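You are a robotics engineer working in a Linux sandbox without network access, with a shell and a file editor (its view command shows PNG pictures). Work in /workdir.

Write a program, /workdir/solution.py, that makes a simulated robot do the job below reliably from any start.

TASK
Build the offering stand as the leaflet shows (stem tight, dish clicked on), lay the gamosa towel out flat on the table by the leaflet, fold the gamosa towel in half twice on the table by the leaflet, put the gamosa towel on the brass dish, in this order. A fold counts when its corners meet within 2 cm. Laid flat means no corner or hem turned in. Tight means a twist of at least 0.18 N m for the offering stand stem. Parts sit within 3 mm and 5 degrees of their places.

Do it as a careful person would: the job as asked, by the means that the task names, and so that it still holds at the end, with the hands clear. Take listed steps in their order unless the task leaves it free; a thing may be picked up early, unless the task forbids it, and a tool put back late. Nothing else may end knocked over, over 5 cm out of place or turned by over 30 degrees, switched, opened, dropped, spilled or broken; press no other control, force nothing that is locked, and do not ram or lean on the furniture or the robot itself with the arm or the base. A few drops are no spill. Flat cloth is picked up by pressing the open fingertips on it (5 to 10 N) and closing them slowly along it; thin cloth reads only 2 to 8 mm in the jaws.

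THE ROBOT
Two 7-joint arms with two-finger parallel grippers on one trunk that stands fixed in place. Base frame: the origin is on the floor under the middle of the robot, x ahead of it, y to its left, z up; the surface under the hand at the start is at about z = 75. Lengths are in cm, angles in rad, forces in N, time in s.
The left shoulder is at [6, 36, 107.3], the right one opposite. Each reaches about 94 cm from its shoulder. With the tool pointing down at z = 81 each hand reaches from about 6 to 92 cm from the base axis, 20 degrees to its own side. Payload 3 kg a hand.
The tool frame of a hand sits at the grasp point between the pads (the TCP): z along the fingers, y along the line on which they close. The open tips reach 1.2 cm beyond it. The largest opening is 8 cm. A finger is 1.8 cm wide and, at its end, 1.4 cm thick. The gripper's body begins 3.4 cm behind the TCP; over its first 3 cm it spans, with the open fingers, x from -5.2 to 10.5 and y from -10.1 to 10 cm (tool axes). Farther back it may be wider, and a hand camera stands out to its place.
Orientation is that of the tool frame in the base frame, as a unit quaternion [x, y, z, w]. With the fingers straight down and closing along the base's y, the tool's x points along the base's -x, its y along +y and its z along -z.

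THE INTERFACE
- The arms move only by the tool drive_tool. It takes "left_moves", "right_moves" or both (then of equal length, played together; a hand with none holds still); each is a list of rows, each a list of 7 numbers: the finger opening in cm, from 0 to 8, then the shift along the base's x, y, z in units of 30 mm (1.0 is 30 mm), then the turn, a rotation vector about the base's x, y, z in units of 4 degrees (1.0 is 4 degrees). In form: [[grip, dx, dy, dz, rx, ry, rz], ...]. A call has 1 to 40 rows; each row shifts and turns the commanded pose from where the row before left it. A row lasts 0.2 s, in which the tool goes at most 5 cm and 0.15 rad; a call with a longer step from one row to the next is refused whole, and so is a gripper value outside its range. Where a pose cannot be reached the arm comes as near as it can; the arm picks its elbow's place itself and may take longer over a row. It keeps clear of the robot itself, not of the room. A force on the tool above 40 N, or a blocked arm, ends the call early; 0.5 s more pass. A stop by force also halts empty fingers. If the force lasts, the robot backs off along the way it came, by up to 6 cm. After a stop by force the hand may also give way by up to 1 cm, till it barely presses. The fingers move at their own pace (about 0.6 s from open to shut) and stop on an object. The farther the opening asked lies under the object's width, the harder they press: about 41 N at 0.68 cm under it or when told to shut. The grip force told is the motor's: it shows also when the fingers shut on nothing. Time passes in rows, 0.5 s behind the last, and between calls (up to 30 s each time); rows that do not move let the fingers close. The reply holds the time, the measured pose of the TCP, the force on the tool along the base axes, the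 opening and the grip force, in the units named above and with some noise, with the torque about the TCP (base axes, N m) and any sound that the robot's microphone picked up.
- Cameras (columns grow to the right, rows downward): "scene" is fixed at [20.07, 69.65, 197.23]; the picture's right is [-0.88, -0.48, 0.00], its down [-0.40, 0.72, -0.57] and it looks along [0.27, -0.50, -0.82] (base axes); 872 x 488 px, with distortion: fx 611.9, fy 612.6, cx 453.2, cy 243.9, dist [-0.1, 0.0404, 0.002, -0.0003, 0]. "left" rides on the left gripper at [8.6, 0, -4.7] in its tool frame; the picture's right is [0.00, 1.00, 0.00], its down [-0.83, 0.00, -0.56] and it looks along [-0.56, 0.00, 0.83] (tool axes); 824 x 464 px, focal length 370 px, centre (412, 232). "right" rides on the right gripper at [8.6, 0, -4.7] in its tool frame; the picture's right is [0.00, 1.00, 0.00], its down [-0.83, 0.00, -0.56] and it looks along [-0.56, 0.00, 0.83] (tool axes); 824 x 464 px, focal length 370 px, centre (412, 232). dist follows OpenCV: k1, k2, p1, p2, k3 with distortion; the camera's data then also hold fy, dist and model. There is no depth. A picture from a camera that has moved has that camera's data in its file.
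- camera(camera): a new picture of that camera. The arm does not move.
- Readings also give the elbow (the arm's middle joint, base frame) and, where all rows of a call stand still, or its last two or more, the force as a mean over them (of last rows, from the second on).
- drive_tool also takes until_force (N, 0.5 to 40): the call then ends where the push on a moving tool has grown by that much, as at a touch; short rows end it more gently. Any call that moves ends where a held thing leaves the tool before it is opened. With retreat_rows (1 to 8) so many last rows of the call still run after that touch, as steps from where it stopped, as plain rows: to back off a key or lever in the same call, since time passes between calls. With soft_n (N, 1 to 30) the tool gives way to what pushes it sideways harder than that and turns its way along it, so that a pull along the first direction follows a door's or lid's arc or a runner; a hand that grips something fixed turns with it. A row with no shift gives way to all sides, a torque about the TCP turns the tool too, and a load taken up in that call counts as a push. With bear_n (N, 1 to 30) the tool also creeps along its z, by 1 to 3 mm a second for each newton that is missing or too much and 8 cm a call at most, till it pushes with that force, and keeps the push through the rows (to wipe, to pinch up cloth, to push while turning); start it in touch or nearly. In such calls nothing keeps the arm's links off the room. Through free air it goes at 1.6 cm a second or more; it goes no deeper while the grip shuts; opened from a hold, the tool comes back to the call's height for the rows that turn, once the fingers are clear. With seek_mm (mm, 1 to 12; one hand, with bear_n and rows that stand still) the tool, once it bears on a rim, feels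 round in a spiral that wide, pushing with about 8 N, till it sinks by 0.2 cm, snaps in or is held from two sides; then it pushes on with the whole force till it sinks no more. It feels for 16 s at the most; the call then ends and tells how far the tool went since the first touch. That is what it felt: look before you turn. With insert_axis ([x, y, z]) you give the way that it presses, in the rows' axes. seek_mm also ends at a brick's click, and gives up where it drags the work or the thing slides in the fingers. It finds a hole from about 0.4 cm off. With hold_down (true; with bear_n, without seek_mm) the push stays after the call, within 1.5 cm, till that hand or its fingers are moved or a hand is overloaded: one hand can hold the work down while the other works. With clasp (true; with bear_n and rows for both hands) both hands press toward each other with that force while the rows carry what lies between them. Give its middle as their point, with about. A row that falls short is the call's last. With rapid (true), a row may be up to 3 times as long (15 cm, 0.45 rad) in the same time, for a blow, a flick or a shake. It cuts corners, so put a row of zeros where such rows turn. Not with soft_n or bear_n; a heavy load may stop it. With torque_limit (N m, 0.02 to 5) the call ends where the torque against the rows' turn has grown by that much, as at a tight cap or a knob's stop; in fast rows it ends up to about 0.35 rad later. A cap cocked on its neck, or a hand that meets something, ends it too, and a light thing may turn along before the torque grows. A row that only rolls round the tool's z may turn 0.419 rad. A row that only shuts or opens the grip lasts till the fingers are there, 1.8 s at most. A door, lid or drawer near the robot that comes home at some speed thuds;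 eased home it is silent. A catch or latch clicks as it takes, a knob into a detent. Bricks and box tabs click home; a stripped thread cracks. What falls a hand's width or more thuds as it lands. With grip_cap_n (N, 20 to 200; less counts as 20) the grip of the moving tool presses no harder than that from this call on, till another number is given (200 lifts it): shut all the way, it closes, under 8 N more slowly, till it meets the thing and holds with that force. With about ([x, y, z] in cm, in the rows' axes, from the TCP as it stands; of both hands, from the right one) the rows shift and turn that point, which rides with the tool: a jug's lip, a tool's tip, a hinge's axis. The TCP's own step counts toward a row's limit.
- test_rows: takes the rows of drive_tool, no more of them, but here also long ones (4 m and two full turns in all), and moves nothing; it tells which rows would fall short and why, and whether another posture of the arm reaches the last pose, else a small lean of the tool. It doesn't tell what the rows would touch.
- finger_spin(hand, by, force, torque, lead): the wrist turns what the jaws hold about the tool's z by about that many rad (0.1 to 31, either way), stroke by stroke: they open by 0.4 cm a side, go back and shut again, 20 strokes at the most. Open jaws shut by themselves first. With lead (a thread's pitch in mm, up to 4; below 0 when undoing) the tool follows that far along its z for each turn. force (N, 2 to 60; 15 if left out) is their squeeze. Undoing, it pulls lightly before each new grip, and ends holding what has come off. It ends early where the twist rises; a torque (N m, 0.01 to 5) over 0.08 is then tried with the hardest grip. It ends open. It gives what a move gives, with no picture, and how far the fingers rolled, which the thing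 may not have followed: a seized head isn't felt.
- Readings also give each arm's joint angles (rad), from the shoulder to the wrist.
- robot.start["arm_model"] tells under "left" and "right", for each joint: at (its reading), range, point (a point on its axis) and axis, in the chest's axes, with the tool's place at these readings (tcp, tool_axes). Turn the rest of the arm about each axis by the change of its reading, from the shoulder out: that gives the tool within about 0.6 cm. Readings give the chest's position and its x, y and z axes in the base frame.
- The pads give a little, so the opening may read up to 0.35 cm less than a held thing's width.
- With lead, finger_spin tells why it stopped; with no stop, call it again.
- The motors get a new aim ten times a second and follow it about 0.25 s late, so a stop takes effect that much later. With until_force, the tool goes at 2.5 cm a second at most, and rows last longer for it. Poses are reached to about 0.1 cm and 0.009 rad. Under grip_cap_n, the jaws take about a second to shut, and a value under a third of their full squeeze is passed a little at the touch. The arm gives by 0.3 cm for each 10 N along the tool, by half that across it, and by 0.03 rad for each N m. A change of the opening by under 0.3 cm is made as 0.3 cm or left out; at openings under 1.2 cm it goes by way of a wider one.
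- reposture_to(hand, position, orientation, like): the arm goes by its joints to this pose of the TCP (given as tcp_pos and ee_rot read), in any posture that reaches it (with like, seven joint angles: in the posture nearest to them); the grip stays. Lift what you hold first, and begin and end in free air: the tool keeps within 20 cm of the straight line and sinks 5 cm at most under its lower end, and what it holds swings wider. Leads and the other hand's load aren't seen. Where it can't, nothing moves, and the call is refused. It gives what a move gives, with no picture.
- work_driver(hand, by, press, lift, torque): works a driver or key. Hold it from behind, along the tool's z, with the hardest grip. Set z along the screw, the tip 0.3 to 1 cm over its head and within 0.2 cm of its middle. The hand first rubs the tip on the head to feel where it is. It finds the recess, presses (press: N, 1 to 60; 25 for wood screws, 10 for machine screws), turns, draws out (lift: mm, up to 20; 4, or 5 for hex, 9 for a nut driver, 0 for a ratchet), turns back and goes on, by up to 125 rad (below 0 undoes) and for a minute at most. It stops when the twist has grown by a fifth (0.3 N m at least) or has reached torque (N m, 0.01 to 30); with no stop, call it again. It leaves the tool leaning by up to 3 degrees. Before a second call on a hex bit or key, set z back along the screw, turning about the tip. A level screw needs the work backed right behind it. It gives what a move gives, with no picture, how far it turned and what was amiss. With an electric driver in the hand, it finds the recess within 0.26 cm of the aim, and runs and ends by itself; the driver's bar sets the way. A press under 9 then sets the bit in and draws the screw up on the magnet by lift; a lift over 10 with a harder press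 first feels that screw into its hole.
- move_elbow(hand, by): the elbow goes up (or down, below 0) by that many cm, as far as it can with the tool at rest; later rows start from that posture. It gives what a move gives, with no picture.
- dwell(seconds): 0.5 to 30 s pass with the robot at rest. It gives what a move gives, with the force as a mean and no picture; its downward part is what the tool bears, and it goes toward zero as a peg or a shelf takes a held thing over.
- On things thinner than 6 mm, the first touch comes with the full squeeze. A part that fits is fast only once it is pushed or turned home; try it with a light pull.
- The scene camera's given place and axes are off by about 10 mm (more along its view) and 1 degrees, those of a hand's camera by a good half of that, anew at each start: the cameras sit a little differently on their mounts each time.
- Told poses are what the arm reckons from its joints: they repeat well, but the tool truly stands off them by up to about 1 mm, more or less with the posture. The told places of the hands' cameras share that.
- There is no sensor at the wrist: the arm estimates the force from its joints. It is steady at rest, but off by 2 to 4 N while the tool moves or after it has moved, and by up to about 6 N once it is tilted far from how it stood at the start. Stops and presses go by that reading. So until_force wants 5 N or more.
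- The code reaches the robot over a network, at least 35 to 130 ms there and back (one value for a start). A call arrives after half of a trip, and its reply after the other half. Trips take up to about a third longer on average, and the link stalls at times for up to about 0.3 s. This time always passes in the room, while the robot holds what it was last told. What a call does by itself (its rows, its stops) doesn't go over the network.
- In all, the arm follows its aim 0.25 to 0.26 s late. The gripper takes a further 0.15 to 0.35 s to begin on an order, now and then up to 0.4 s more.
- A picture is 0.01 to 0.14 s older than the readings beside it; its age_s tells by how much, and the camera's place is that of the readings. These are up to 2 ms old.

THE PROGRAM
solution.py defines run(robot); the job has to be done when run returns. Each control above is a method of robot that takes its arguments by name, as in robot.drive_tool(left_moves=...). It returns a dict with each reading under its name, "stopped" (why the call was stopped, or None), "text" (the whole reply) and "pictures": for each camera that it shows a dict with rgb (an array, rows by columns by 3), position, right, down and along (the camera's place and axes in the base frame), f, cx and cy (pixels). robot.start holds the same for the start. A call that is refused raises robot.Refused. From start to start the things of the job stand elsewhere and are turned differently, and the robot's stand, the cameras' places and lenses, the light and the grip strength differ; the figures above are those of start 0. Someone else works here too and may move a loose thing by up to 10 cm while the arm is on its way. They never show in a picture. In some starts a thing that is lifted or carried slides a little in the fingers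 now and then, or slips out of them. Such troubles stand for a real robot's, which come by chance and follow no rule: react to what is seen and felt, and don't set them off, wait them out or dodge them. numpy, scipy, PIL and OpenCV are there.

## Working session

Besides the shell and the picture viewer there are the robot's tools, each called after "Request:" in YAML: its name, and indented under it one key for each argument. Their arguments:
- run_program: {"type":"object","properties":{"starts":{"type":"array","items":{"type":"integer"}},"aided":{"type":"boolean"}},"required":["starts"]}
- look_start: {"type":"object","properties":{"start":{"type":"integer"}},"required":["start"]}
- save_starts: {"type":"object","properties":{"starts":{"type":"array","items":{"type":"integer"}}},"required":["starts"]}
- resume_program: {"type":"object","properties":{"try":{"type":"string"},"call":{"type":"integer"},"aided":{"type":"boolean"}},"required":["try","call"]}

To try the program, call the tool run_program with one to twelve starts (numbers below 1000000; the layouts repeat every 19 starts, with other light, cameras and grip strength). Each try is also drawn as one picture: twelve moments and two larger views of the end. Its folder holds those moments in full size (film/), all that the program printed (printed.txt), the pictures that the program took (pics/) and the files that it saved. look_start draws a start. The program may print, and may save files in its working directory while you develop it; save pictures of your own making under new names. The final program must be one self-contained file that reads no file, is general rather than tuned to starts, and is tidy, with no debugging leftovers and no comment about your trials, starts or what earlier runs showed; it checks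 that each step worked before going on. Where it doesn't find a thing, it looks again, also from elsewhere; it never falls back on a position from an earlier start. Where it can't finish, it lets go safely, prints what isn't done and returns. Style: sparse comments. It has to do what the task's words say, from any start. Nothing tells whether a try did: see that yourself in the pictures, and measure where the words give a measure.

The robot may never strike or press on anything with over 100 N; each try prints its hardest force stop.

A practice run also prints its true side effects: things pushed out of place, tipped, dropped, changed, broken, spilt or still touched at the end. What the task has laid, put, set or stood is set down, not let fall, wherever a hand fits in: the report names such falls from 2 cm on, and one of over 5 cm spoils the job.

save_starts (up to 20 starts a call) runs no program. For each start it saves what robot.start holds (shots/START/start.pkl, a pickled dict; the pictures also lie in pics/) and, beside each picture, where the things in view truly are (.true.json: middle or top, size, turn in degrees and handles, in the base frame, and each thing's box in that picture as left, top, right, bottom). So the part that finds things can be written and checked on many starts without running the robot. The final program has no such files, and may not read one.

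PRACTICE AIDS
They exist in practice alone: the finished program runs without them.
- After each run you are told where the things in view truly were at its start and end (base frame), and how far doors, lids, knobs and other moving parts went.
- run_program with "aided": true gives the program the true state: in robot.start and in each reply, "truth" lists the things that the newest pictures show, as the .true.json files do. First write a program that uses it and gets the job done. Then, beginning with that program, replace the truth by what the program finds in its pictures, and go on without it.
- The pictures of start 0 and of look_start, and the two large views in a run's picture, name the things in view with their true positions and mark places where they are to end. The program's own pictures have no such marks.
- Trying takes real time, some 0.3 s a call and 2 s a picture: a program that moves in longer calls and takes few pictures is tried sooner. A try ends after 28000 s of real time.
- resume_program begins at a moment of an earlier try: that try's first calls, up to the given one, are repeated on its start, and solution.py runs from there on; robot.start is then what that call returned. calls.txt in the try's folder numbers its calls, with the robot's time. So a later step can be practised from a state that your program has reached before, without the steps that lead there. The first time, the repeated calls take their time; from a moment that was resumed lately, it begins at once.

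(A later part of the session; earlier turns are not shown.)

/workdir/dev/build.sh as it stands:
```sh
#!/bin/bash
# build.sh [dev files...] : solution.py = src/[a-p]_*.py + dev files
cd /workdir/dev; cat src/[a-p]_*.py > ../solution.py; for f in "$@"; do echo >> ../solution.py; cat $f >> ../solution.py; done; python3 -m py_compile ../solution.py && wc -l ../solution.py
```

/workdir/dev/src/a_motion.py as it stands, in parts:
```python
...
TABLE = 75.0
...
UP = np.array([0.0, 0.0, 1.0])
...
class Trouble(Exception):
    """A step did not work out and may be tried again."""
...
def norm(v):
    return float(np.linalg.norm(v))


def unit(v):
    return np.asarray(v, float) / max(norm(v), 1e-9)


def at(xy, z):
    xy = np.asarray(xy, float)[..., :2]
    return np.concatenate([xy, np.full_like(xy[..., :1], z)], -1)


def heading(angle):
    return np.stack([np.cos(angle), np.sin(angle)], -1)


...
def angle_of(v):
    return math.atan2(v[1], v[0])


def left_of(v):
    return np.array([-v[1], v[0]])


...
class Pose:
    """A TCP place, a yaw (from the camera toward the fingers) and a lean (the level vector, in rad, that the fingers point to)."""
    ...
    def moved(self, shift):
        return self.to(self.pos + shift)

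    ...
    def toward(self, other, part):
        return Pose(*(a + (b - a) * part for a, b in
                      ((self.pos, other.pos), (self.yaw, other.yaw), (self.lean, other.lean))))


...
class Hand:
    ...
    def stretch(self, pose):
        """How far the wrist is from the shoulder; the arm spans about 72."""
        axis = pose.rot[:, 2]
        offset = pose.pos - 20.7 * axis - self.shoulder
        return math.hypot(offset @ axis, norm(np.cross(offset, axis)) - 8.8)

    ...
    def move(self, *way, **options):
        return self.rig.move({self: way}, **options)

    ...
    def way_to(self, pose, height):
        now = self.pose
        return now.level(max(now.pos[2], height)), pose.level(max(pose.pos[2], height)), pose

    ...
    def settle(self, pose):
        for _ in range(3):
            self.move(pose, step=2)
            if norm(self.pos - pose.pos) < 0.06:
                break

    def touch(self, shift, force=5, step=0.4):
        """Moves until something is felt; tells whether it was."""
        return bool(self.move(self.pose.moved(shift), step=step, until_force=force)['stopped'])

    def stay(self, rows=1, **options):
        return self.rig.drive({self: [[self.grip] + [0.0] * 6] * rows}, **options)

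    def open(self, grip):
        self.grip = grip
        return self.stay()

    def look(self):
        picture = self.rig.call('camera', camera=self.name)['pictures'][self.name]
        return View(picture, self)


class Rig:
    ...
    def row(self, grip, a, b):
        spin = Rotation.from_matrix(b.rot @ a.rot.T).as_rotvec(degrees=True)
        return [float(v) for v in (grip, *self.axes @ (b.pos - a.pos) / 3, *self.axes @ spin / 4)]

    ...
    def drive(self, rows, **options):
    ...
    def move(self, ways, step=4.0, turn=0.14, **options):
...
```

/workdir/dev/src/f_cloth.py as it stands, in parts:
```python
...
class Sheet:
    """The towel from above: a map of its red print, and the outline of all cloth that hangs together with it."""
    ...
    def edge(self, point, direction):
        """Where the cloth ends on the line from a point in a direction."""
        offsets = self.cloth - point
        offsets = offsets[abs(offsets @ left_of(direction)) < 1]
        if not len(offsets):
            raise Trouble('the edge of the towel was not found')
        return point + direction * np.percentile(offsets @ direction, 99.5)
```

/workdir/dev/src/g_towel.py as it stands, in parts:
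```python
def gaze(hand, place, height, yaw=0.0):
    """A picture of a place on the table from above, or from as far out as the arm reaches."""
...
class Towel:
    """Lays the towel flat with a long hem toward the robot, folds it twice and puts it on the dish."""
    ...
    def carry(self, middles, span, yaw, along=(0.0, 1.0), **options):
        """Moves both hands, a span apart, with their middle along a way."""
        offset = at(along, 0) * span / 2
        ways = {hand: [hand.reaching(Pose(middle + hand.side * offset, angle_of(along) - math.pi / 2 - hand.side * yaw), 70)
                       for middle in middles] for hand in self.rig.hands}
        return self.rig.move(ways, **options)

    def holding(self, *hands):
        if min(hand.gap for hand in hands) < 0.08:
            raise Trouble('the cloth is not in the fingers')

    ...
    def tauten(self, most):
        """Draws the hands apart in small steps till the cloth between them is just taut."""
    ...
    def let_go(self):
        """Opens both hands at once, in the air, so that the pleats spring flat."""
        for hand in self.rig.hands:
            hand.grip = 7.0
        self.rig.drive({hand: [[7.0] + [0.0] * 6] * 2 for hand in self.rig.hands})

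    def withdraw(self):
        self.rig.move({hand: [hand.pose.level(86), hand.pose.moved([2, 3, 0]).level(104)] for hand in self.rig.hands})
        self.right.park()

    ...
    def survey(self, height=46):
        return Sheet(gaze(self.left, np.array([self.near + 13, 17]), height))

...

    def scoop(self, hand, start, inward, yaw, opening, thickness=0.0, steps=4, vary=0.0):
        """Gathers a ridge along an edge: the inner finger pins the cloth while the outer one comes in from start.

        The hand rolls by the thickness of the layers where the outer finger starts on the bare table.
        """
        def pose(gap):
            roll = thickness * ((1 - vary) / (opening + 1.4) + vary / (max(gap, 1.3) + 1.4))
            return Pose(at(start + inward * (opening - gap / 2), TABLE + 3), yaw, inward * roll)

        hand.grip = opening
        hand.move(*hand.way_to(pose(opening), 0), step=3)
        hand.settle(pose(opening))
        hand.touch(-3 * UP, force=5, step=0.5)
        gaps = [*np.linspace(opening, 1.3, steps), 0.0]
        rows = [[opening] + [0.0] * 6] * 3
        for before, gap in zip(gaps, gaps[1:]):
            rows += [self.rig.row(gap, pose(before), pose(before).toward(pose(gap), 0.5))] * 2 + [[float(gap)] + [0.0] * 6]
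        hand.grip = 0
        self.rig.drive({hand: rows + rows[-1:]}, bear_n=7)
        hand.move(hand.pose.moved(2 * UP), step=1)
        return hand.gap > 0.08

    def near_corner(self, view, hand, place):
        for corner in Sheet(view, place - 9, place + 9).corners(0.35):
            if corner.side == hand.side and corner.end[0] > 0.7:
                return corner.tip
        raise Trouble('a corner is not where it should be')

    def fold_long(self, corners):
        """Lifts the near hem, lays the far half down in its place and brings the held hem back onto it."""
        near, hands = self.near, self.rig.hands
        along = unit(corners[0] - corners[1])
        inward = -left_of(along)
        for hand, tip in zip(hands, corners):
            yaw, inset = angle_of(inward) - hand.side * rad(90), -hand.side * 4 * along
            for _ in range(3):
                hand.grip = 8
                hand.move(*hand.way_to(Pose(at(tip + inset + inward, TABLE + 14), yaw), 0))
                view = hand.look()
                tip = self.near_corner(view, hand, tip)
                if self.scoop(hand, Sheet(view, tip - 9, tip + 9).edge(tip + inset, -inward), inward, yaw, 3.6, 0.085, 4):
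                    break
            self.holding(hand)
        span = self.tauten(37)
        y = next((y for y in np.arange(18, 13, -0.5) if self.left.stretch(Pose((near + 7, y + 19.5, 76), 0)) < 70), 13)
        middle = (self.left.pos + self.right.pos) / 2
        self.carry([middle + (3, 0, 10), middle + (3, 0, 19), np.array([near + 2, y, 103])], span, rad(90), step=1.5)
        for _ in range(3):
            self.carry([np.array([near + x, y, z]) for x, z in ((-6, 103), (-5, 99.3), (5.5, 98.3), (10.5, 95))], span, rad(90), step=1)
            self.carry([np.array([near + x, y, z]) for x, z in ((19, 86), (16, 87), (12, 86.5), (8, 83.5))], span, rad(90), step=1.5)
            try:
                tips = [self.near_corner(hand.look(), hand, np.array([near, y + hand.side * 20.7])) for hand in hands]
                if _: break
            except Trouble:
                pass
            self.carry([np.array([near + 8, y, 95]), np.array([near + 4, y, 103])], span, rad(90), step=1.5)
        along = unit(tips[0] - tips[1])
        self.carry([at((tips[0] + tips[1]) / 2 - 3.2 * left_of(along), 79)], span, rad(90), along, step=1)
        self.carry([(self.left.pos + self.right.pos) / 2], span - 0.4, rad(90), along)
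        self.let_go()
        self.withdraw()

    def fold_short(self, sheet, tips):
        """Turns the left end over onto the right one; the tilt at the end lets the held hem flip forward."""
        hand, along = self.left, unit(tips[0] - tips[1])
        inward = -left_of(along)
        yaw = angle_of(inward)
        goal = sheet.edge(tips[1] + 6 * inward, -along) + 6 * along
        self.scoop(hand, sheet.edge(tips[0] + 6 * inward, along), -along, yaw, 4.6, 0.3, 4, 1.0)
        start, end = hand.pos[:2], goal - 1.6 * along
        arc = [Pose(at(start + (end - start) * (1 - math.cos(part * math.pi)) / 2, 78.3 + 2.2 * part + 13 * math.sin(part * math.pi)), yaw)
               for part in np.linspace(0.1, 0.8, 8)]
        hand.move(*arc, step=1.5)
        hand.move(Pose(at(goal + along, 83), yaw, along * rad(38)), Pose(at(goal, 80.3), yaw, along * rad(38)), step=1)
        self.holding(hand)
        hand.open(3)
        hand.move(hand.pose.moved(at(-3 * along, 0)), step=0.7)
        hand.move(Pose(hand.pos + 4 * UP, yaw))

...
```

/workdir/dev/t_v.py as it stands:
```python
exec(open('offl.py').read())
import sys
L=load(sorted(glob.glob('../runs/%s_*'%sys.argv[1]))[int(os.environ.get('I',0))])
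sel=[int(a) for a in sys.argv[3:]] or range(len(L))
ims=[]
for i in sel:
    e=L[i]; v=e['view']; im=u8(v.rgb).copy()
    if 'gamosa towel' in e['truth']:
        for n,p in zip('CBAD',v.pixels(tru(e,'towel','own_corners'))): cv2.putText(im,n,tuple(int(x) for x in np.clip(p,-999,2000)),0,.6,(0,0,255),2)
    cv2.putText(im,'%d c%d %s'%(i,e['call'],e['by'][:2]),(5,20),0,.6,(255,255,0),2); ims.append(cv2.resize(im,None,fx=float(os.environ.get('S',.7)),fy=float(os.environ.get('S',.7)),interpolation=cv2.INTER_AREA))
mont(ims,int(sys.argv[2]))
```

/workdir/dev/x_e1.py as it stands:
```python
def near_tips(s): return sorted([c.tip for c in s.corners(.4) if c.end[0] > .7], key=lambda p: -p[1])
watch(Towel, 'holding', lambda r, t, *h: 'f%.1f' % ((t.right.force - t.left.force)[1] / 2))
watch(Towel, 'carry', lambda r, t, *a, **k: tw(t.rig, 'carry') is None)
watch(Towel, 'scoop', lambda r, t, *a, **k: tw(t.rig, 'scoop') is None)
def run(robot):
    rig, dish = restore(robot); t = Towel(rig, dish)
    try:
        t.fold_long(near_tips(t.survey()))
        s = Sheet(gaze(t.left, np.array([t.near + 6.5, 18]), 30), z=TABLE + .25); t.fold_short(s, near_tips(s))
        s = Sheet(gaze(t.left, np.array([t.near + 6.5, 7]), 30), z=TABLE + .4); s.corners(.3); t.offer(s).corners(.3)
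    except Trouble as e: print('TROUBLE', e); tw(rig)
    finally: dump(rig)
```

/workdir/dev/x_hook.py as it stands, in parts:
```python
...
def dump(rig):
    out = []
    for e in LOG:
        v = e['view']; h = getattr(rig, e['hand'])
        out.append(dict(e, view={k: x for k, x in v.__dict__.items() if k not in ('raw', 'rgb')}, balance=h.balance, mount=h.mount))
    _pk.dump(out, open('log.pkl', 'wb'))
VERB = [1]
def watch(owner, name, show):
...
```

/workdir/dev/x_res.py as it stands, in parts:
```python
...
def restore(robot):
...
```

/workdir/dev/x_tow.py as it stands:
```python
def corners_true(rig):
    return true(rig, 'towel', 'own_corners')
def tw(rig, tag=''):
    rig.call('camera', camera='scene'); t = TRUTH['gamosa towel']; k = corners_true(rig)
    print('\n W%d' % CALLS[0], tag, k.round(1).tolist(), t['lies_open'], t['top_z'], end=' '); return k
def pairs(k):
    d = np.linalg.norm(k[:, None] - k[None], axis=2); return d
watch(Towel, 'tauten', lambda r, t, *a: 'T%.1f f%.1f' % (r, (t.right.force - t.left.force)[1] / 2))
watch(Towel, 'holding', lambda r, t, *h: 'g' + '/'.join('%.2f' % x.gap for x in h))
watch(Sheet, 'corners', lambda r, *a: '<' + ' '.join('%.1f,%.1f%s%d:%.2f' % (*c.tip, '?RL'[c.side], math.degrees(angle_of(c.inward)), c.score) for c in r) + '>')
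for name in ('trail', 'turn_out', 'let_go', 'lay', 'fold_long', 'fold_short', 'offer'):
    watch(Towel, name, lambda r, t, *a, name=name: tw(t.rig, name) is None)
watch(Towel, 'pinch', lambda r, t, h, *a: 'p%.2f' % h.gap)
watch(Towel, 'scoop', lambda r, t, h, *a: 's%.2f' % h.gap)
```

View /workdir/tmp/a.png

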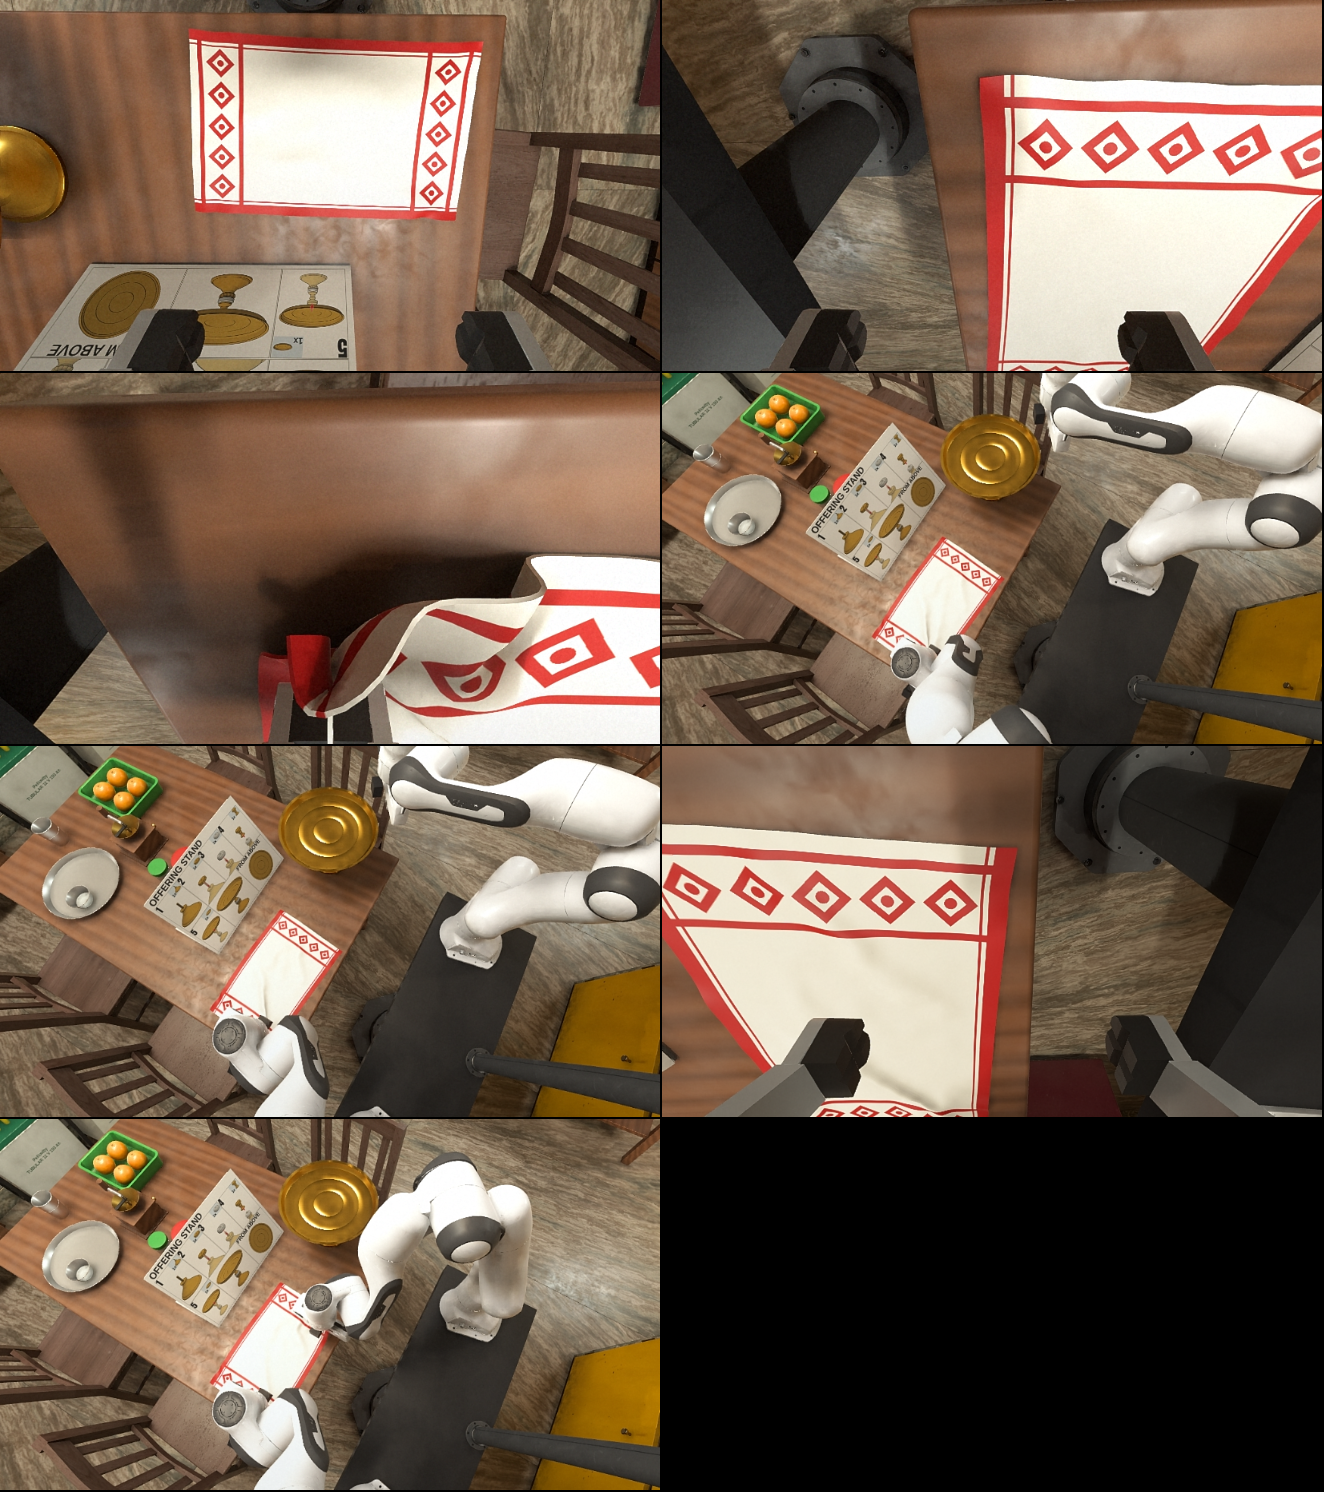

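```bash
cd /workdir/dev; cat > x_e2.py <<'E'
def near_tips(s): return sorted([c.tip for c in s.corners(.4) if c.end[0] > .7], key=lambda p: -p[1])
def oscoop(t, hand, start, inward, yaw, w, roll, pre, n=4):
    pose = lambda gap: Pose(at(start + inward * (w - gap / 2), TABLE + 3), yaw, inward * rad(roll))
    hand.grip = w; hand.move(pose(w), step=3); hand.settle(pose(w)); hand.touch(-3 * UP, force=5, step=0.5)
    if pre: hand.stay(3, bear_n=6)
    print('z', hand.pos, hand.force)
    gaps = [*np.linspace(w, 1.3, n), 0.0]
    for before, gap in zip(gaps, gaps[1:]):
        hand.grip = float(gap)
        t.rig.drive({hand: [t.rig.row(gap, pose(before), pose(before).toward(pose(gap), 0.5))] * 2 + [[float(gap)] + [0.0] * 6] * (1 if gap else 3)}, bear_n=6)
        print(hand.pos, hand.gap, hand.force, end=''); hand.look(); print(corners_true(t.rig).round(1).tolist())
def run(robot):
    rig, dish = restore(robot); t = Towel(rig, dish); VERB[0] = 0
    try:
        corners = near_tips(t.survey()); along = unit(corners[0] - corners[1]); inward = -left_of(along); tw(rig)
        for c, w, ins in ((-.4, 3.6, 4),):
          for i, hand in enumerate(rig.hands):
            tip = corners[i]
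            yaw, inset = angle_of(inward) - hand.side * rad(90), -hand.side * ins * along
            hand.grip = 8
            hand.move(*hand.way_to(Pose(at(tip + inset + inward, TABLE + 14), yaw), 0))
            view = hand.look(); corners[i] = tip = t.near_corner(view, hand, tip)
            e = Sheet(view, tip - 9, tip + 9).edge(tip + inset, -inward); print('\ntip', tip, 'edge', e)
            oscoop(t, hand, e + c * inward, inward, yaw, w, .7, False)
        rig.move({h: [h.pose.moved(2 * UP)] for h in rig.hands}, step=1); rig.left.look(); rig.right.look(); tw(rig)
    except Trouble as e: print('TROUBLE', e); tw(rig)
    finally: dump(rig)
E
./build.sh x_hook.py x_res.py x_tow.py x_e2.py
```

```text
1429 ../solution.py
```

Request:
resume_program:
  try: "061_start100"
  call: 262
  aided: true

```text
start 100: the program ran to its end; ended at 472 s after 34 calls; force stops 0; side effects: xo towel is still touched; picture: runs/067_start100/film.png
truly, at the start (base frame, cm): offering stand foot middle [61.0, -39.9, 80.3], turned -91.0 degrees; petal ring middle [43.5, -27.0, 75.6], turned 20.0 degrees; silver collar middle [43.2, -37.3, 76.0], turned -3.0 degrees; offering stand stem middle [45.6, -47.0, 77.5], turned -105.0 degrees; brass dish middle [59.0, -14.0, 76.7], turned -90.0 degrees; gamosa towel middle [52.5, 16.8, 76.9], its own corners [[46.2, 20.7, 76.1], [46.1, 7.8, 78.3], [55.0, 2.1, 76.1], [58.4, 21.9, 75.1]], 28% lying open; table by the leaflet top [59.5, -10.0, 75.0], turned -90.0 degrees; brass dish top [59.0, -14.0, 76.5], turned -90.0 degrees
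truly, at the end (base frame, cm): offering stand foot middle [61.0, -40.3, 80.3], turned -83.0 degrees; brass dish middle [61.0, -40.3, 91.7], turned -123.0 degrees; gamosa towel middle [54.1, 7.7, 75.5], its own corners [[66.4, -13.5, 75.1], [67.5, 27.4, 75.6], [43.3, 28.1, 76.9], [42.1, -11.5, 76.5]], 93% lying open; table by the leaflet top [59.5, -10.0, 75.0], turned -90.0 degrees; brass dish top [61.0, -40.3, 91.5], turned -123.0 degrees; offering stand leaflet middle [85.0, -10.0, 88.3], turned -90.0 degrees

 W3  [[29.0, -4.0, 75.1], [30.0, 36.9, 75.6], [3.9, 38.5, 75.5], [2.3, -2.9, 75.1]] 0.99 75.8 
tip [ 4.  38.3] edge [ 3.87 34.3 ]
z [ 5.37 34.25 76.36] [ 1.9 -0.9  1.8]
[ 5.68 34.24 76.39] 2.86 [ 1.  -1.9  4. ][[29.0, -4.0, 75.1], [30.0, 36.9, 75.6], [4.0, 38.5, 75.5], [2.3, -2.9, 75.1]]
[ 6.05 34.27 76.35] 1.84 [ 0.2 -1.8  7.8][[29.0, -4.0, 75.1], [30.0, 36.9, 75.6], [4.0, 38.3, 75.6], [2.3, -2.8, 75.1]]
[ 6.39 34.22 76.36] 1.31 [0.5 0.1 4.5][[28.9, -4.0, 75.1], [30.0, 36.9, 75.6], [4.1, 37.8, 75.4], [2.3, -2.8, 75.1]]
[ 7.03 34.17 76.37] 0.23 [ 0.69 -1.43  6.92][[28.9, -4.0, 75.1], [30.0, 36.9, 75.6], [5.5, 37.3, 75.1], [2.2, -2.6, 75.1]]

tip [ 2.47 -2.6 ] edge [2.72 1.39]
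z [ 4.19  1.37 76.37] [ 0.5 -0.7  1.6]
[ 4.57  1.31 76.37] 2.86 [ 0.2 -0.9  3.7][[28.8, -4.0, 75.1], [30.0, 36.9, 75.6], [5.6, 37.3, 75.1], [2.7, -2.5, 75.2]]
[ 5.04  1.39 76.37] 1.73 [ 0.  -0.7  6.2][[28.8, -4.0, 75.1], [30.0, 36.9, 75.6], [5.6, 37.3, 75.1], [3.2, -2.3, 75.5]]
[ 5.35  1.33 76.4 ] 1.3 [-1.5 -0.6  6.1][[28.8, -4.0, 75.1], [30.0, 36.9, 75.6], [5.6, 37.3, 75.1], [3.1, -1.9, 75.1]]
[ 5.99  1.37 76.39] 0.23 [-1.92 -0.9   5.74][[28.8, -4.0, 75.1], [30.0, 36.9, 75.6], [5.6, 37.3, 75.1], [4.3, -1.5, 75.1]]

 W33  [[28.9, -4.0, 75.1], [30.0, 36.9, 75.6], [5.8, 37.6, 76.9], [4.6, -2.0, 76.6]] 0.93 78.5
```

```bash
cd /workdir/dev; S=.4 python3 t_v.py 067 4 2 3 4 5 7 8 9 10 11 12
```

```text
(no output)
```

View /workdir/tmp/a.png

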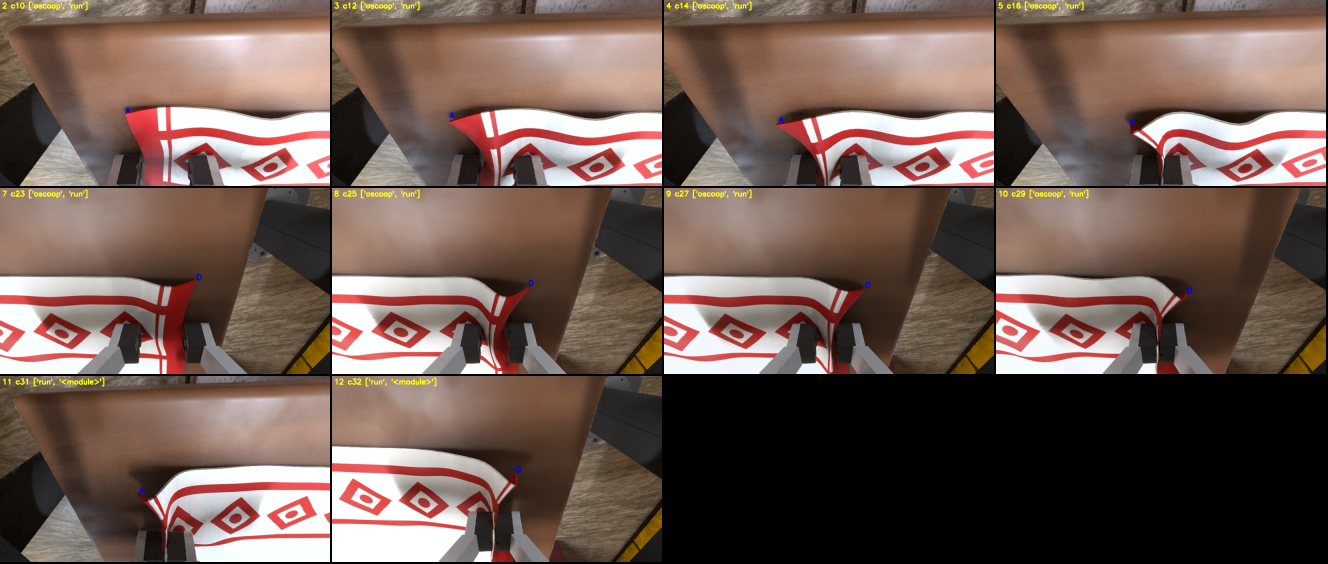

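```bash
cd /workdir/dev
python3 - <<'E'
s=open('src/g_towel.py').read()
a=s.index('    def scoop('); b=s.index('    def near_corner(')
s=s[:a]+'''    def scoop(self, hand, edge, inward, yaw, opening, thickness, steps=4, vary=0.0):
        """Takes all layers at an edge: the inner finger pins them while the outer one comes in from the bare table."""
        def pose(gap):
            roll = thickness * ((1 - vary) / (opening + 1.4) + vary / (max(gap, 1.3) + 1.4))
            return Pose(at(edge + inward * (opening - gap / 2 - 0.4), TABLE + 3), yaw, inward * roll)

        hand.grip = opening
        hand.move(*hand.way_to(pose(opening), 0), step=3)
        hand.settle(pose(opening))
        hand.touch(-3 * UP, force=5, step=0.5)
        gaps = [*np.linspace(opening, 1.3, steps), 0.0]
        for before, gap in zip(gaps, gaps[1:]):
            hand.grip, start = float(gap), pose(before)
            half, rest = self.rig.row(gap, start, start.toward(pose(gap), 0.5)), self.rig.row(gap, start, start)
            self.rig.drive({hand: [half, half] + [rest] * (1 if gap else 3)}, bear_n=6)

'''+s[b:]
a=s.index("            for _ in range(3):\n                hand.grip = 8"); b=s.index("        along = unit(tips[0] - tips[1])\n        self.carry([at((tips")
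s=s[:a]+'''            hand.grip = 8
            hand.move(*hand.way_to(Pose(at(tip + inset + inward, TABLE + 14), yaw), 0))
            view = hand.look()
            tip = self.near_corner(view, hand, tip)
            self.scoop(hand, Sheet(view, tip - 9, tip + 9).edge(tip + inset, -inward), inward, yaw, 3.6, 0.06)
            self.holding(hand)
        self.rig.move({hand: [hand.pose.moved(2 * UP)] for hand in hands}, step=1)
        span = self.tauten(37)
        y = next((y for y in np.arange(18, 13, -0.5) if self.left.stretch(Pose((near + 7, y + 19.5, 76), 0)) < 70), 13)
        middle = (self.left.pos + self.right.pos) / 2
        self.carry([middle + (3, 0, 10), middle + (3, 0, 19), np.array([near + 2, y, 103])], span, rad(90), step=1.5)
        for _ in range(3):
            self.carry([np.array([near + x, y, z]) for x, z in ((-4, 102), (-3, 99.5), (5.5, 97.5), (10, 94.5))], span, rad(90), step=1)
            self.carry([np.array([near + x, y, z]) for x, z in ((18.5, 86), (15.5, 87), (11.5, 86.5), (7.5, 83.5))], span, rad(90), step=1.5)
            try:
                tips = [self.near_corner(hand.look(), hand, np.array([near, y + hand.side * 20.7])) for hand in hands]
                break
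            except Trouble:
                self.carry([np.array([near + 8, y, 95]), np.array([near + 4, y, 103])], span, rad(90), step=1.5)
        else:
            raise Trouble('the lower hem did not lie flat')
'''+s[b:]
s=s.replace("yaw, 4.6, 0.3, 4, 1.0)\n","yaw, 4.6, 0.3, 4, 1.0)\n        self.holding(hand)\n")
open('src/g_towel.py','w').write(s)
E
./build.sh x_hook.py x_res.py x_tow.py x_e1.py
```

```text
1409 ../solution.py
```

Request:
resume_program:
  try: "061_start100"
  call: 262
  aided: true

```text
start 100: the program ran to its end; ended at 522 s after 55 calls; force stops 0; side effects: xo towel is still touched; picture: runs/068_start100/film.png
truly, at the start (base frame, cm): offering stand foot middle [61.0, -39.9, 80.3], turned -91.0 degrees; petal ring middle [43.5, -27.0, 75.6], turned 20.0 degrees; silver collar middle [43.2, -37.3, 76.0], turned -3.0 degrees; offering stand stem middle [45.6, -47.0, 77.5], turned -105.0 degrees; brass dish middle [59.0, -14.0, 76.7], turned -90.0 degrees; gamosa towel middle [52.5, 16.8, 76.9], its own corners [[46.2, 20.7, 76.1], [46.1, 7.8, 78.3], [55.0, 2.1, 76.1], [58.4, 21.9, 75.1]], 28% lying open; table by the leaflet top [59.5, -10.0, 75.0], turned -90.0 degrees; brass dish top [59.0, -14.0, 76.5], turned -90.0 degrees
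truly, at the end (base frame, cm): brass dish middle [61.0, -40.3, 91.7], turned -123.0 degrees; gamosa towel middle [45.6, 8.7, 91.9], its own corners [[45.5, -11.1, 78.2], [46.6, 26.9, 79.5], [44.7, 27.0, 103.4], [43.6, -10.9, 101.5]], 13% lying open; table by the leaflet top [59.5, -10.0, 75.0], turned -90.0 degrees; brass dish top [61.0, -40.3, 91.5], turned -123.0 degrees; offering stand leaflet middle [85.0, -10.0, 88.3], turned -90.0 degrees
<2.4,-3.0L37:0.94 3.8,38.5R-43:0.91 30.1,36.9L-137:0.85 29.0,-4.3R135:0.83> <3.9,38.5R-44:0.90> s0.23 
 W14 scoop [[28.3, -3.6, 75.1], [29.6, 37.3, 75.6], [5.5, 36.6, 75.8], [1.7, -1.4, 75.1]] 0.95 76.6 g0.23 f0.6 <1.9,-1.3L37:0.93> s0.25 
 W26 scoop [[28.0, -3.7, 75.1], [29.6, 37.3, 75.6], [5.5, 36.6, 75.9], [3.8, -0.1, 75.1]] 0.91 76.7 g0.25 f-0.1 g0.23/0.25 f2.1 g0.23/0.25 f5.3 g0.23/0.25 f7.8 T32.7 f7.8 
 W32 carry [[5.7, -1.6, 78.3], [4.6, 36.4, 79.6], [5.2, 36.5, 103.3], [4.0, -1.5, 101.5]] 0.11 103.3 
 W34 carry [[4.3, -1.9, 75.2], [11.2, 37.5, 75.1], [13.1, 36.4, 95.0], [12.0, -1.6, 93.2]] 0.33 95.0 
 W36 carry [[4.2, -1.9, 75.4], [11.2, 37.5, 75.1], [10.8, 36.4, 83.9], [9.8, -1.7, 82.1]] 0.44 83.9 <> 
 W39 carry [[4.7, -1.5, 78.3], [8.8, 34.7, 79.2], [7.2, 36.4, 103.4], [6.0, -1.5, 101.5]] 0.14 103.4 
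 W41 carry [[4.0, -1.9, 75.2], [11.3, 37.2, 75.1], [13.2, 36.3, 94.9], [12.0, -1.6, 93.0]] 0.35 94.9 
 W43 carry [[4.3, -1.8, 75.4], [11.2, 37.5, 75.1], [10.8, 36.4, 84.0], [9.9, -1.8, 82.1]] 0.44 84.0 <> 
 W46 carry [[4.4, -1.6, 78.4], [8.7, 34.7, 79.1], [7.2, 36.4, 103.3], [6.0, -1.5, 101.5]] 0.14 103.3 
 W48 carry [[4.1, -1.8, 75.2], [11.7, 37.0, 75.1], [13.3, 36.4, 94.9], [12.0, -1.6, 93.1]] 0.34 94.9 
 W50 carry [[4.2, -1.8, 75.4], [11.7, 37.2, 75.1], [10.8, 36.4, 83.9], [9.8, -1.8, 82.0]] 0.44 83.9 <> 
 W53 carry [[4.9, -1.5, 78.3], [8.7, 34.7, 79.2], [7.2, 36.5, 103.4], [6.1, -1.5, 101.5]] 0.14 103.4 TROUBLE the lower hem did not lie flat

 W54  [[7.0, -1.6, 78.2], [9.6, 36.1, 79.5], [7.2, 36.5, 103.4], [6.1, -1.5, 101.5]] 0.13 103.4
```

```bash
cd /workdir/dev; S=.53 python3 t_v.py 068 3
```

```text
(no output)
```

View /workdir/tmp/a.png

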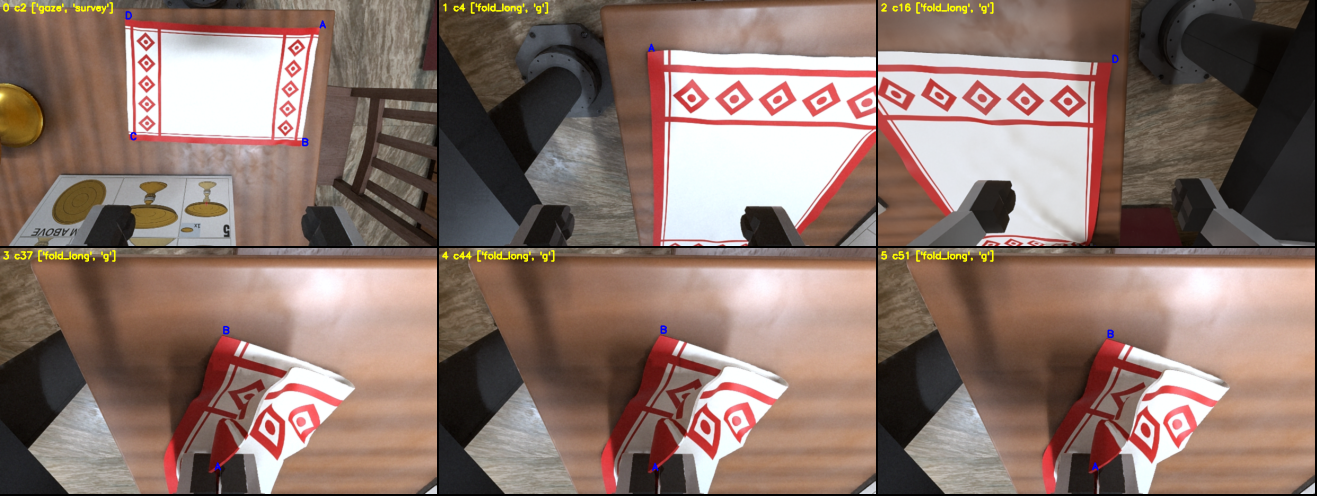

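```bash
cd /workdir/dev
python3 - <<'E'
s=open('src/g_towel.py').read()
a=s.index('    def near_corner('); b=s.index('    def fold_short(')
s=s[:a]+'''    def near_corner(self, view, hand, place):
        for corner in Sheet(view, place - 9, place + 9).corners(0.35):
            if corner.side == hand.side and corner.end[0] > 0.7:
                return corner
        raise Trouble('a corner is not where it should be')

    def fold_long(self, corners):
        """Lifts the near hem, lays the far half down in its place and brings the held hem back onto it."""
        near, hands = self.near, self.rig.hands
        for hand, corner in zip(hands, corners):
            yaw = angle_of(corner.inward) + hand.side * rad(90)
            hand.grip = 8
            hand.move(*hand.way_to(Pose(at(corner.tip + 2 * corner.inward + 2 * heading(yaw), TABLE + 14), yaw), 0))
            corner = self.near_corner(hand.look(), hand, corner.tip)
            self.scoop(hand, corner.tip, corner.inward, yaw, 5.0, 0.06)
            self.holding(hand)
        self.rig.move({hand: [hand.pose.moved(2 * UP)] for hand in hands}, step=1)
        span = self.tauten(38)
        y = next((y for y in np.arange(18, 13, -0.5) if self.left.stretch(Pose((near + 7, y + 19.5, 76), 0)) < 70), 13)
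        middle = (self.left.pos + self.right.pos) / 2
        self.carry([middle + (3, 0, 10), middle + (3, 0, 19), np.array([near + 2, y, 103])], span - 0.5, -rad(90), step=1.5)
        span = self.tauten(38)
        for _ in range(2):
            self.carry([np.array([near + x, y, z]) for x, z in ((-4, 102), (-3, 99.5), (5.5, 97.5), (10, 94.5))], span, -rad(90), step=1)
            self.carry([np.array([near + x, y, z]) for x, z in ((18.5, 86), (15.5, 87), (11.5, 86.5), (7.5, 83.5))], span - 0.5, -rad(45), step=1.5)
            try:
                tips = [self.near_corner(hand.look(), hand, np.array([near, y + hand.side * 20.7])).tip for hand in hands]
                break
            except Trouble:
                self.carry([np.array([near + 8, y, 95]), np.array([near + 4, y, 103])], span, -rad(90), step=1.5)
        else:
            raise Trouble('the lower hem did not lie flat')
        along = unit(tips[0] - tips[1])
        self.carry([at((tips[0] + tips[1]) / 2 - 3.2 * left_of(along), 79)], span - 0.8, -rad(45), along, step=1)
        self.let_go()
        self.withdraw()

'''+s[b:]
open('src/g_towel.py','w').write(s)
E
cat > x_e1.py <<'E'
def near_c(s): return sorted([c for c in s.corners(.4) if c.end[0] > .7], key=lambda c: -c.tip[1])
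watch(Towel, 'holding', lambda r, t, *h: 'f%.1f' % ((t.right.force - t.left.force)[1] / 2))
watch(Towel, 'carry', lambda r, t, *a, **k: (t.left.look(), t.right.look(), tw(t.rig, 'carry')) is None)
watch(Towel, 'scoop', lambda r, t, h, *a, **k: (h.look(), tw(t.rig, 'scoop')) is None)
def run(robot):
    rig, dish = restore(robot); t = Towel(rig, dish)
    try:
        t.fold_long(near_c(t.survey()))
        s = Sheet(gaze(t.left, np.array([t.near + 6.5, 18]), 30), z=TABLE + .25); near_c(s)
    except Trouble as e: print('TROUBLE', e); tw(rig)
    finally: dump(rig)
E
./build.sh x_hook.py x_res.py x_tow.py x_e1.py
```

```text
1405 ../solution.py
```

Request:
resume_program:
  try: "061_start100"
  call: 262
  aided: true

```text
start 100: the program ran to its end; ended at 503 s after 61 calls; force stops 0; side effects: none; picture: runs/069_start100/film.png
truly, at the start (base frame, cm): offering stand foot middle [61.0, -39.9, 80.3], turned -91.0 degrees; petal ring middle [43.5, -27.0, 75.6], turned 20.0 degrees; silver collar middle [43.2, -37.3, 76.0], turned -3.0 degrees; offering stand stem middle [45.6, -47.0, 77.5], turned -105.0 degrees; brass dish middle [59.0, -14.0, 76.7], turned -90.0 degrees; gamosa towel middle [52.5, 16.8, 76.9], its own corners [[46.2, 20.7, 76.1], [46.1, 7.8, 78.3], [55.0, 2.1, 76.1], [58.4, 21.9, 75.1]], 28% lying open; table by the leaflet top [59.5, -10.0, 75.0], turned -90.0 degrees; brass dish top [59.0, -14.0, 76.5], turned -90.0 degrees
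truly, at the end (base frame, cm): offering stand foot middle [61.0, -40.3, 80.3], turned -83.0 degrees; brass dish middle [61.0, -40.3, 91.7], turned -123.0 degrees; gamosa towel middle [48.2, 8.1, 75.3], its own corners [[43.1, -12.3, 75.3], [43.1, 28.5, 75.1], [40.5, 27.7, 75.1], [45.3, -11.8, 75.9]], 48% lying open; table by the leaflet top [59.5, -10.0, 75.0], turned -90.0 degrees; brass dish top [61.0, -40.3, 91.5], turned -123.0 degrees; offering stand leaflet middle [85.0, -10.0, 88.3], turned -90.0 degrees
<2.4,-3.0L37:0.93 3.8,38.5R-43:0.92 30.1,36.9L-137:0.85 28.9,-4.2R135:0.83> <4.1,38.6R-43:0.84> s0.20 
 W13 scoop [[29.0, -4.0, 75.1], [29.9, 36.9, 75.6], [6.9, 35.0, 77.6], [2.3, -2.9, 75.1]] 0.97 77.6 g0.20 f0.4 <2.5,-3.1L37:0.92> s0.22 
 W25 scoop [[28.8, -4.0, 75.1], [29.9, 36.9, 75.6], [7.0, 34.9, 77.7], [6.0, -0.1, 75.7]] 0.95 77.7 g0.22 f-0.1 g0.20/0.22 f0.8 g0.20/0.22 f1.0 g0.20/0.22 f1.8 g0.20/0.22 f4.0 g0.20/0.22 f7.2 T37.9 f7.2 
 W35 carry [[4.6, -2.8, 79.3], [7.2, 37.9, 79.7], [5.5, 36.2, 104.3], [5.4, -0.4, 102.4]] 0.14 104.3 g0.20/0.22 f5.2 g0.20/0.22 f6.7 T38.2 f6.7 
 W41 carry [[4.9, -2.9, 75.1], [5.4, 38.2, 75.1], [13.5, 36.5, 95.8], [13.5, -0.8, 93.9]] 0.35 95.8 
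 W45 carry [[5.6, -2.7, 75.4], [5.5, 38.1, 75.1], [10.5, 36.5, 84.7], [10.9, -0.9, 82.7]] 0.45 84.7 <5.7,38.3R-42:0.84> <5.8,-3.4L45:0.89> 
 W51 carry [[5.6, -2.7, 75.3], [5.6, 38.0, 75.1], [8.5, 35.8, 80.3], [8.8, -1.3, 78.1]] 0.45 80.3 
 W53 let_go [[5.6, -2.8, 75.3], [5.6, 38.0, 75.1], [3.0, 37.2, 75.1], [7.8, -2.3, 75.9]] 0.48 77.5 
 W58 fold_long [[5.6, -2.8, 75.3], [5.6, 38.0, 75.1], [3.0, 37.2, 75.1], [7.8, -2.3, 75.9]] 0.48 77.5 <3.4,37.1R-32:0.86>
```

```bash
cd /workdir/dev; S=.4 python3 t_v.py 069 4
```

```text
(no output)
```

View /workdir/tmp/a.png

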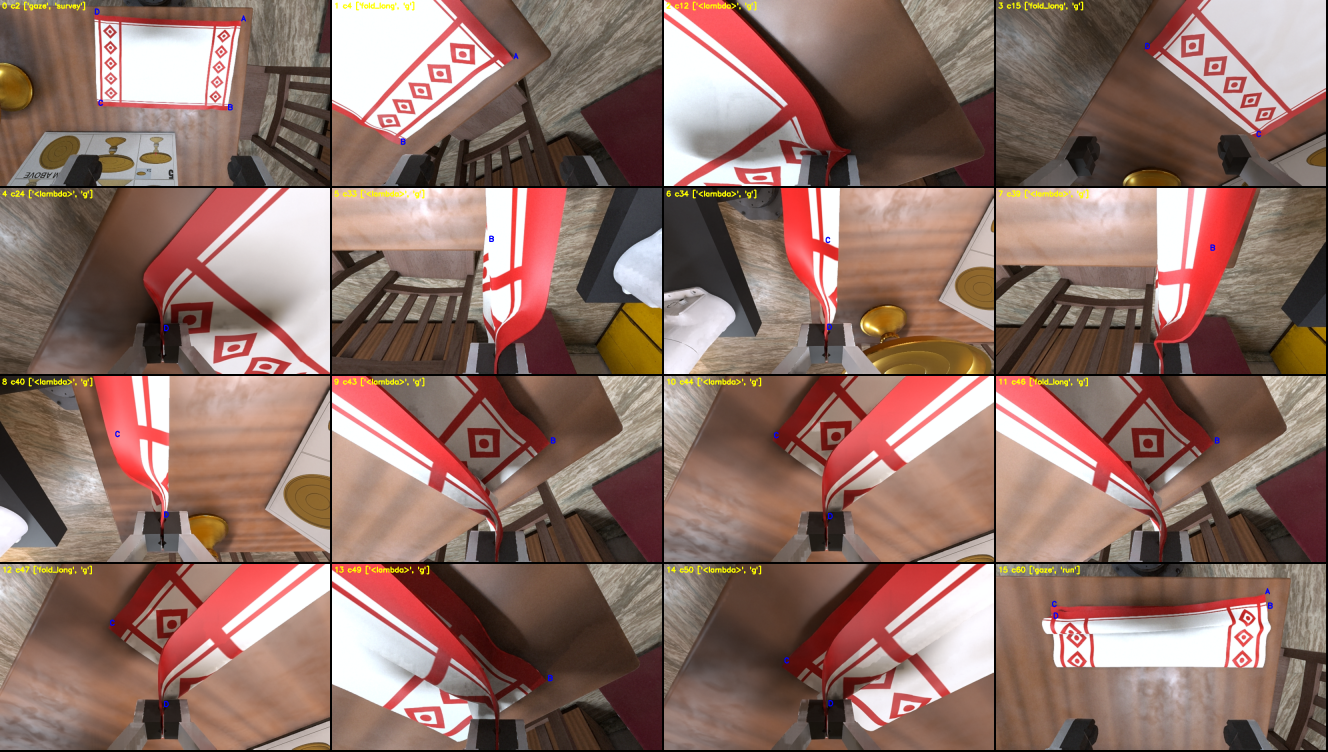

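```bash
cd /workdir/dev
python3 - <<'E'
s=open('src/g_towel.py').read()
a=s.index("        along = unit(tips[0] - tips[1])\n        self.carry([at((tips"); b=s.index('    def fold_short(')
s=s[:a]+'''        along = unit(tips[0] - tips[1])
        middle = (tips[0] + tips[1]) / 2 - 3.2 * left_of(along)
        self.carry([at(middle, 79.5)], span - 1, -rad(45), along, step=1)
        self.carry([at(middle, 77.4)], norm(tips[0] - tips[1]) - 6.4, -rad(45), along, step=0.6)
        outward = {hand: at(unit(left_of(along) + hand.side * along), 0) for hand in hands}
        for hand in hands:
            hand.grip = 7
        self.rig.move({hand: [hand.pose.moved(3 * outward[hand])] for hand in hands}, step=0.6)
        self.withdraw()

'''+s[b:]
open('src/g_towel.py','w').write(s)
E
cat > x_e1.py <<'E'
def near_c(s): return sorted([c for c in s.corners(.4) if c.end[0] > .7], key=lambda c: -c.tip[1])
watch(Towel, 'carry', lambda r, t, m, *a, **k: (t.left.look(), t.right.look(), tw(t.rig, 'carry')) is None if m[-1][2] < 80 else '')
def run(robot):
    rig, dish = restore(robot); t = Towel(rig, dish)
    try:
        t.fold_long(near_c(t.survey()))
        s = Sheet(gaze(t.left, np.array([t.near + 6.5, 18]), 30), z=TABLE + .25); near_c(s)
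    except Trouble as e: print('TROUBLE', e); tw(rig)
    finally: dump(rig)
E
./build.sh x_hook.py x_res.py x_tow.py x_e1.py
```

```text
1408 ../solution.py
```

Request:
resume_program:
  try: "061_start100"
  call: 262
  aided: true

```text
start 100: the program ran to its end; ended at 507 s after 54 calls; force stops 0; side effects: none; picture: runs/070_start100/film.png
truly, at the start (base frame, cm): offering stand foot middle [61.0, -39.9, 80.3], turned -91.0 degrees; petal ring middle [43.5, -27.0, 75.6], turned 20.0 degrees; silver collar middle [43.2, -37.3, 76.0], turned -3.0 degrees; offering stand stem middle [45.6, -47.0, 77.5], turned -105.0 degrees; brass dish middle [59.0, -14.0, 76.7], turned -90.0 degrees; gamosa towel middle [52.5, 16.8, 76.9], its own corners [[46.2, 20.7, 76.1], [46.1, 7.8, 78.3], [55.0, 2.1, 76.1], [58.4, 21.9, 75.1]], 28% lying open; table by the leaflet top [59.5, -10.0, 75.0], turned -90.0 degrees; brass dish top [59.0, -14.0, 76.5], turned -90.0 degrees
truly, at the end (base frame, cm): offering stand foot middle [61.0, -40.3, 80.3], turned -83.0 degrees; brass dish middle [61.0, -40.3, 91.7], turned -123.0 degrees; gamosa towel middle [48.6, 8.0, 75.3], its own corners [[42.7, -12.7, 75.3], [43.7, 28.8, 75.1], [42.8, 28.3, 75.1], [43.2, -11.3, 75.3]], 50% lying open; table by the leaflet top [59.5, -10.0, 75.0], turned -90.0 degrees; brass dish top [61.0, -40.3, 91.5], turned -123.0 degrees; offering stand leaflet middle [85.0, -10.0, 88.3], turned -90.0 degrees
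<2.4,-3.0L37:0.93 3.8,38.5R-43:0.92 30.1,36.9L-137:0.85 28.9,-4.2R135:0.83> <4.2,38.4R-44:0.78> s0.22 g0.22 <2.5,-3.2L38:0.93> s0.22 g0.22 g0.22/0.22 g0.22/0.22 g0.22/0.22 g0.22/0.22 g0.22/0.22 T37.7 f5.3 g0.20/0.22 g0.20/0.22 T38.2 f7.7 <5.9,38.6R-43:0.85> <5.5,-2.8L45:0.90> 
 W41 carry [[5.3, -2.4, 75.4], [5.7, 38.5, 75.1], [8.9, 36.3, 78.6], [8.4, -0.7, 78.7]] 0.46 80.1 
 W45 carry [[5.3, -2.6, 75.3], [5.8, 38.5, 75.1], [8.9, 35.2, 76.5], [8.4, 0.5, 76.7]] 0.48 78.1 
 W51 fold_long [[5.2, -3.2, 75.3], [6.2, 38.3, 75.1], [5.3, 37.8, 75.1], [5.7, -1.8, 75.3]] 0.5 76.8 <4.8,37.9R-39:0.81 4.6,-3.2L41:0.68>
```

```bash
cd /workdir/dev; S=.53 python3 t_v.py 070 3 5 6 7 8 9
```

```text
(no output)
```

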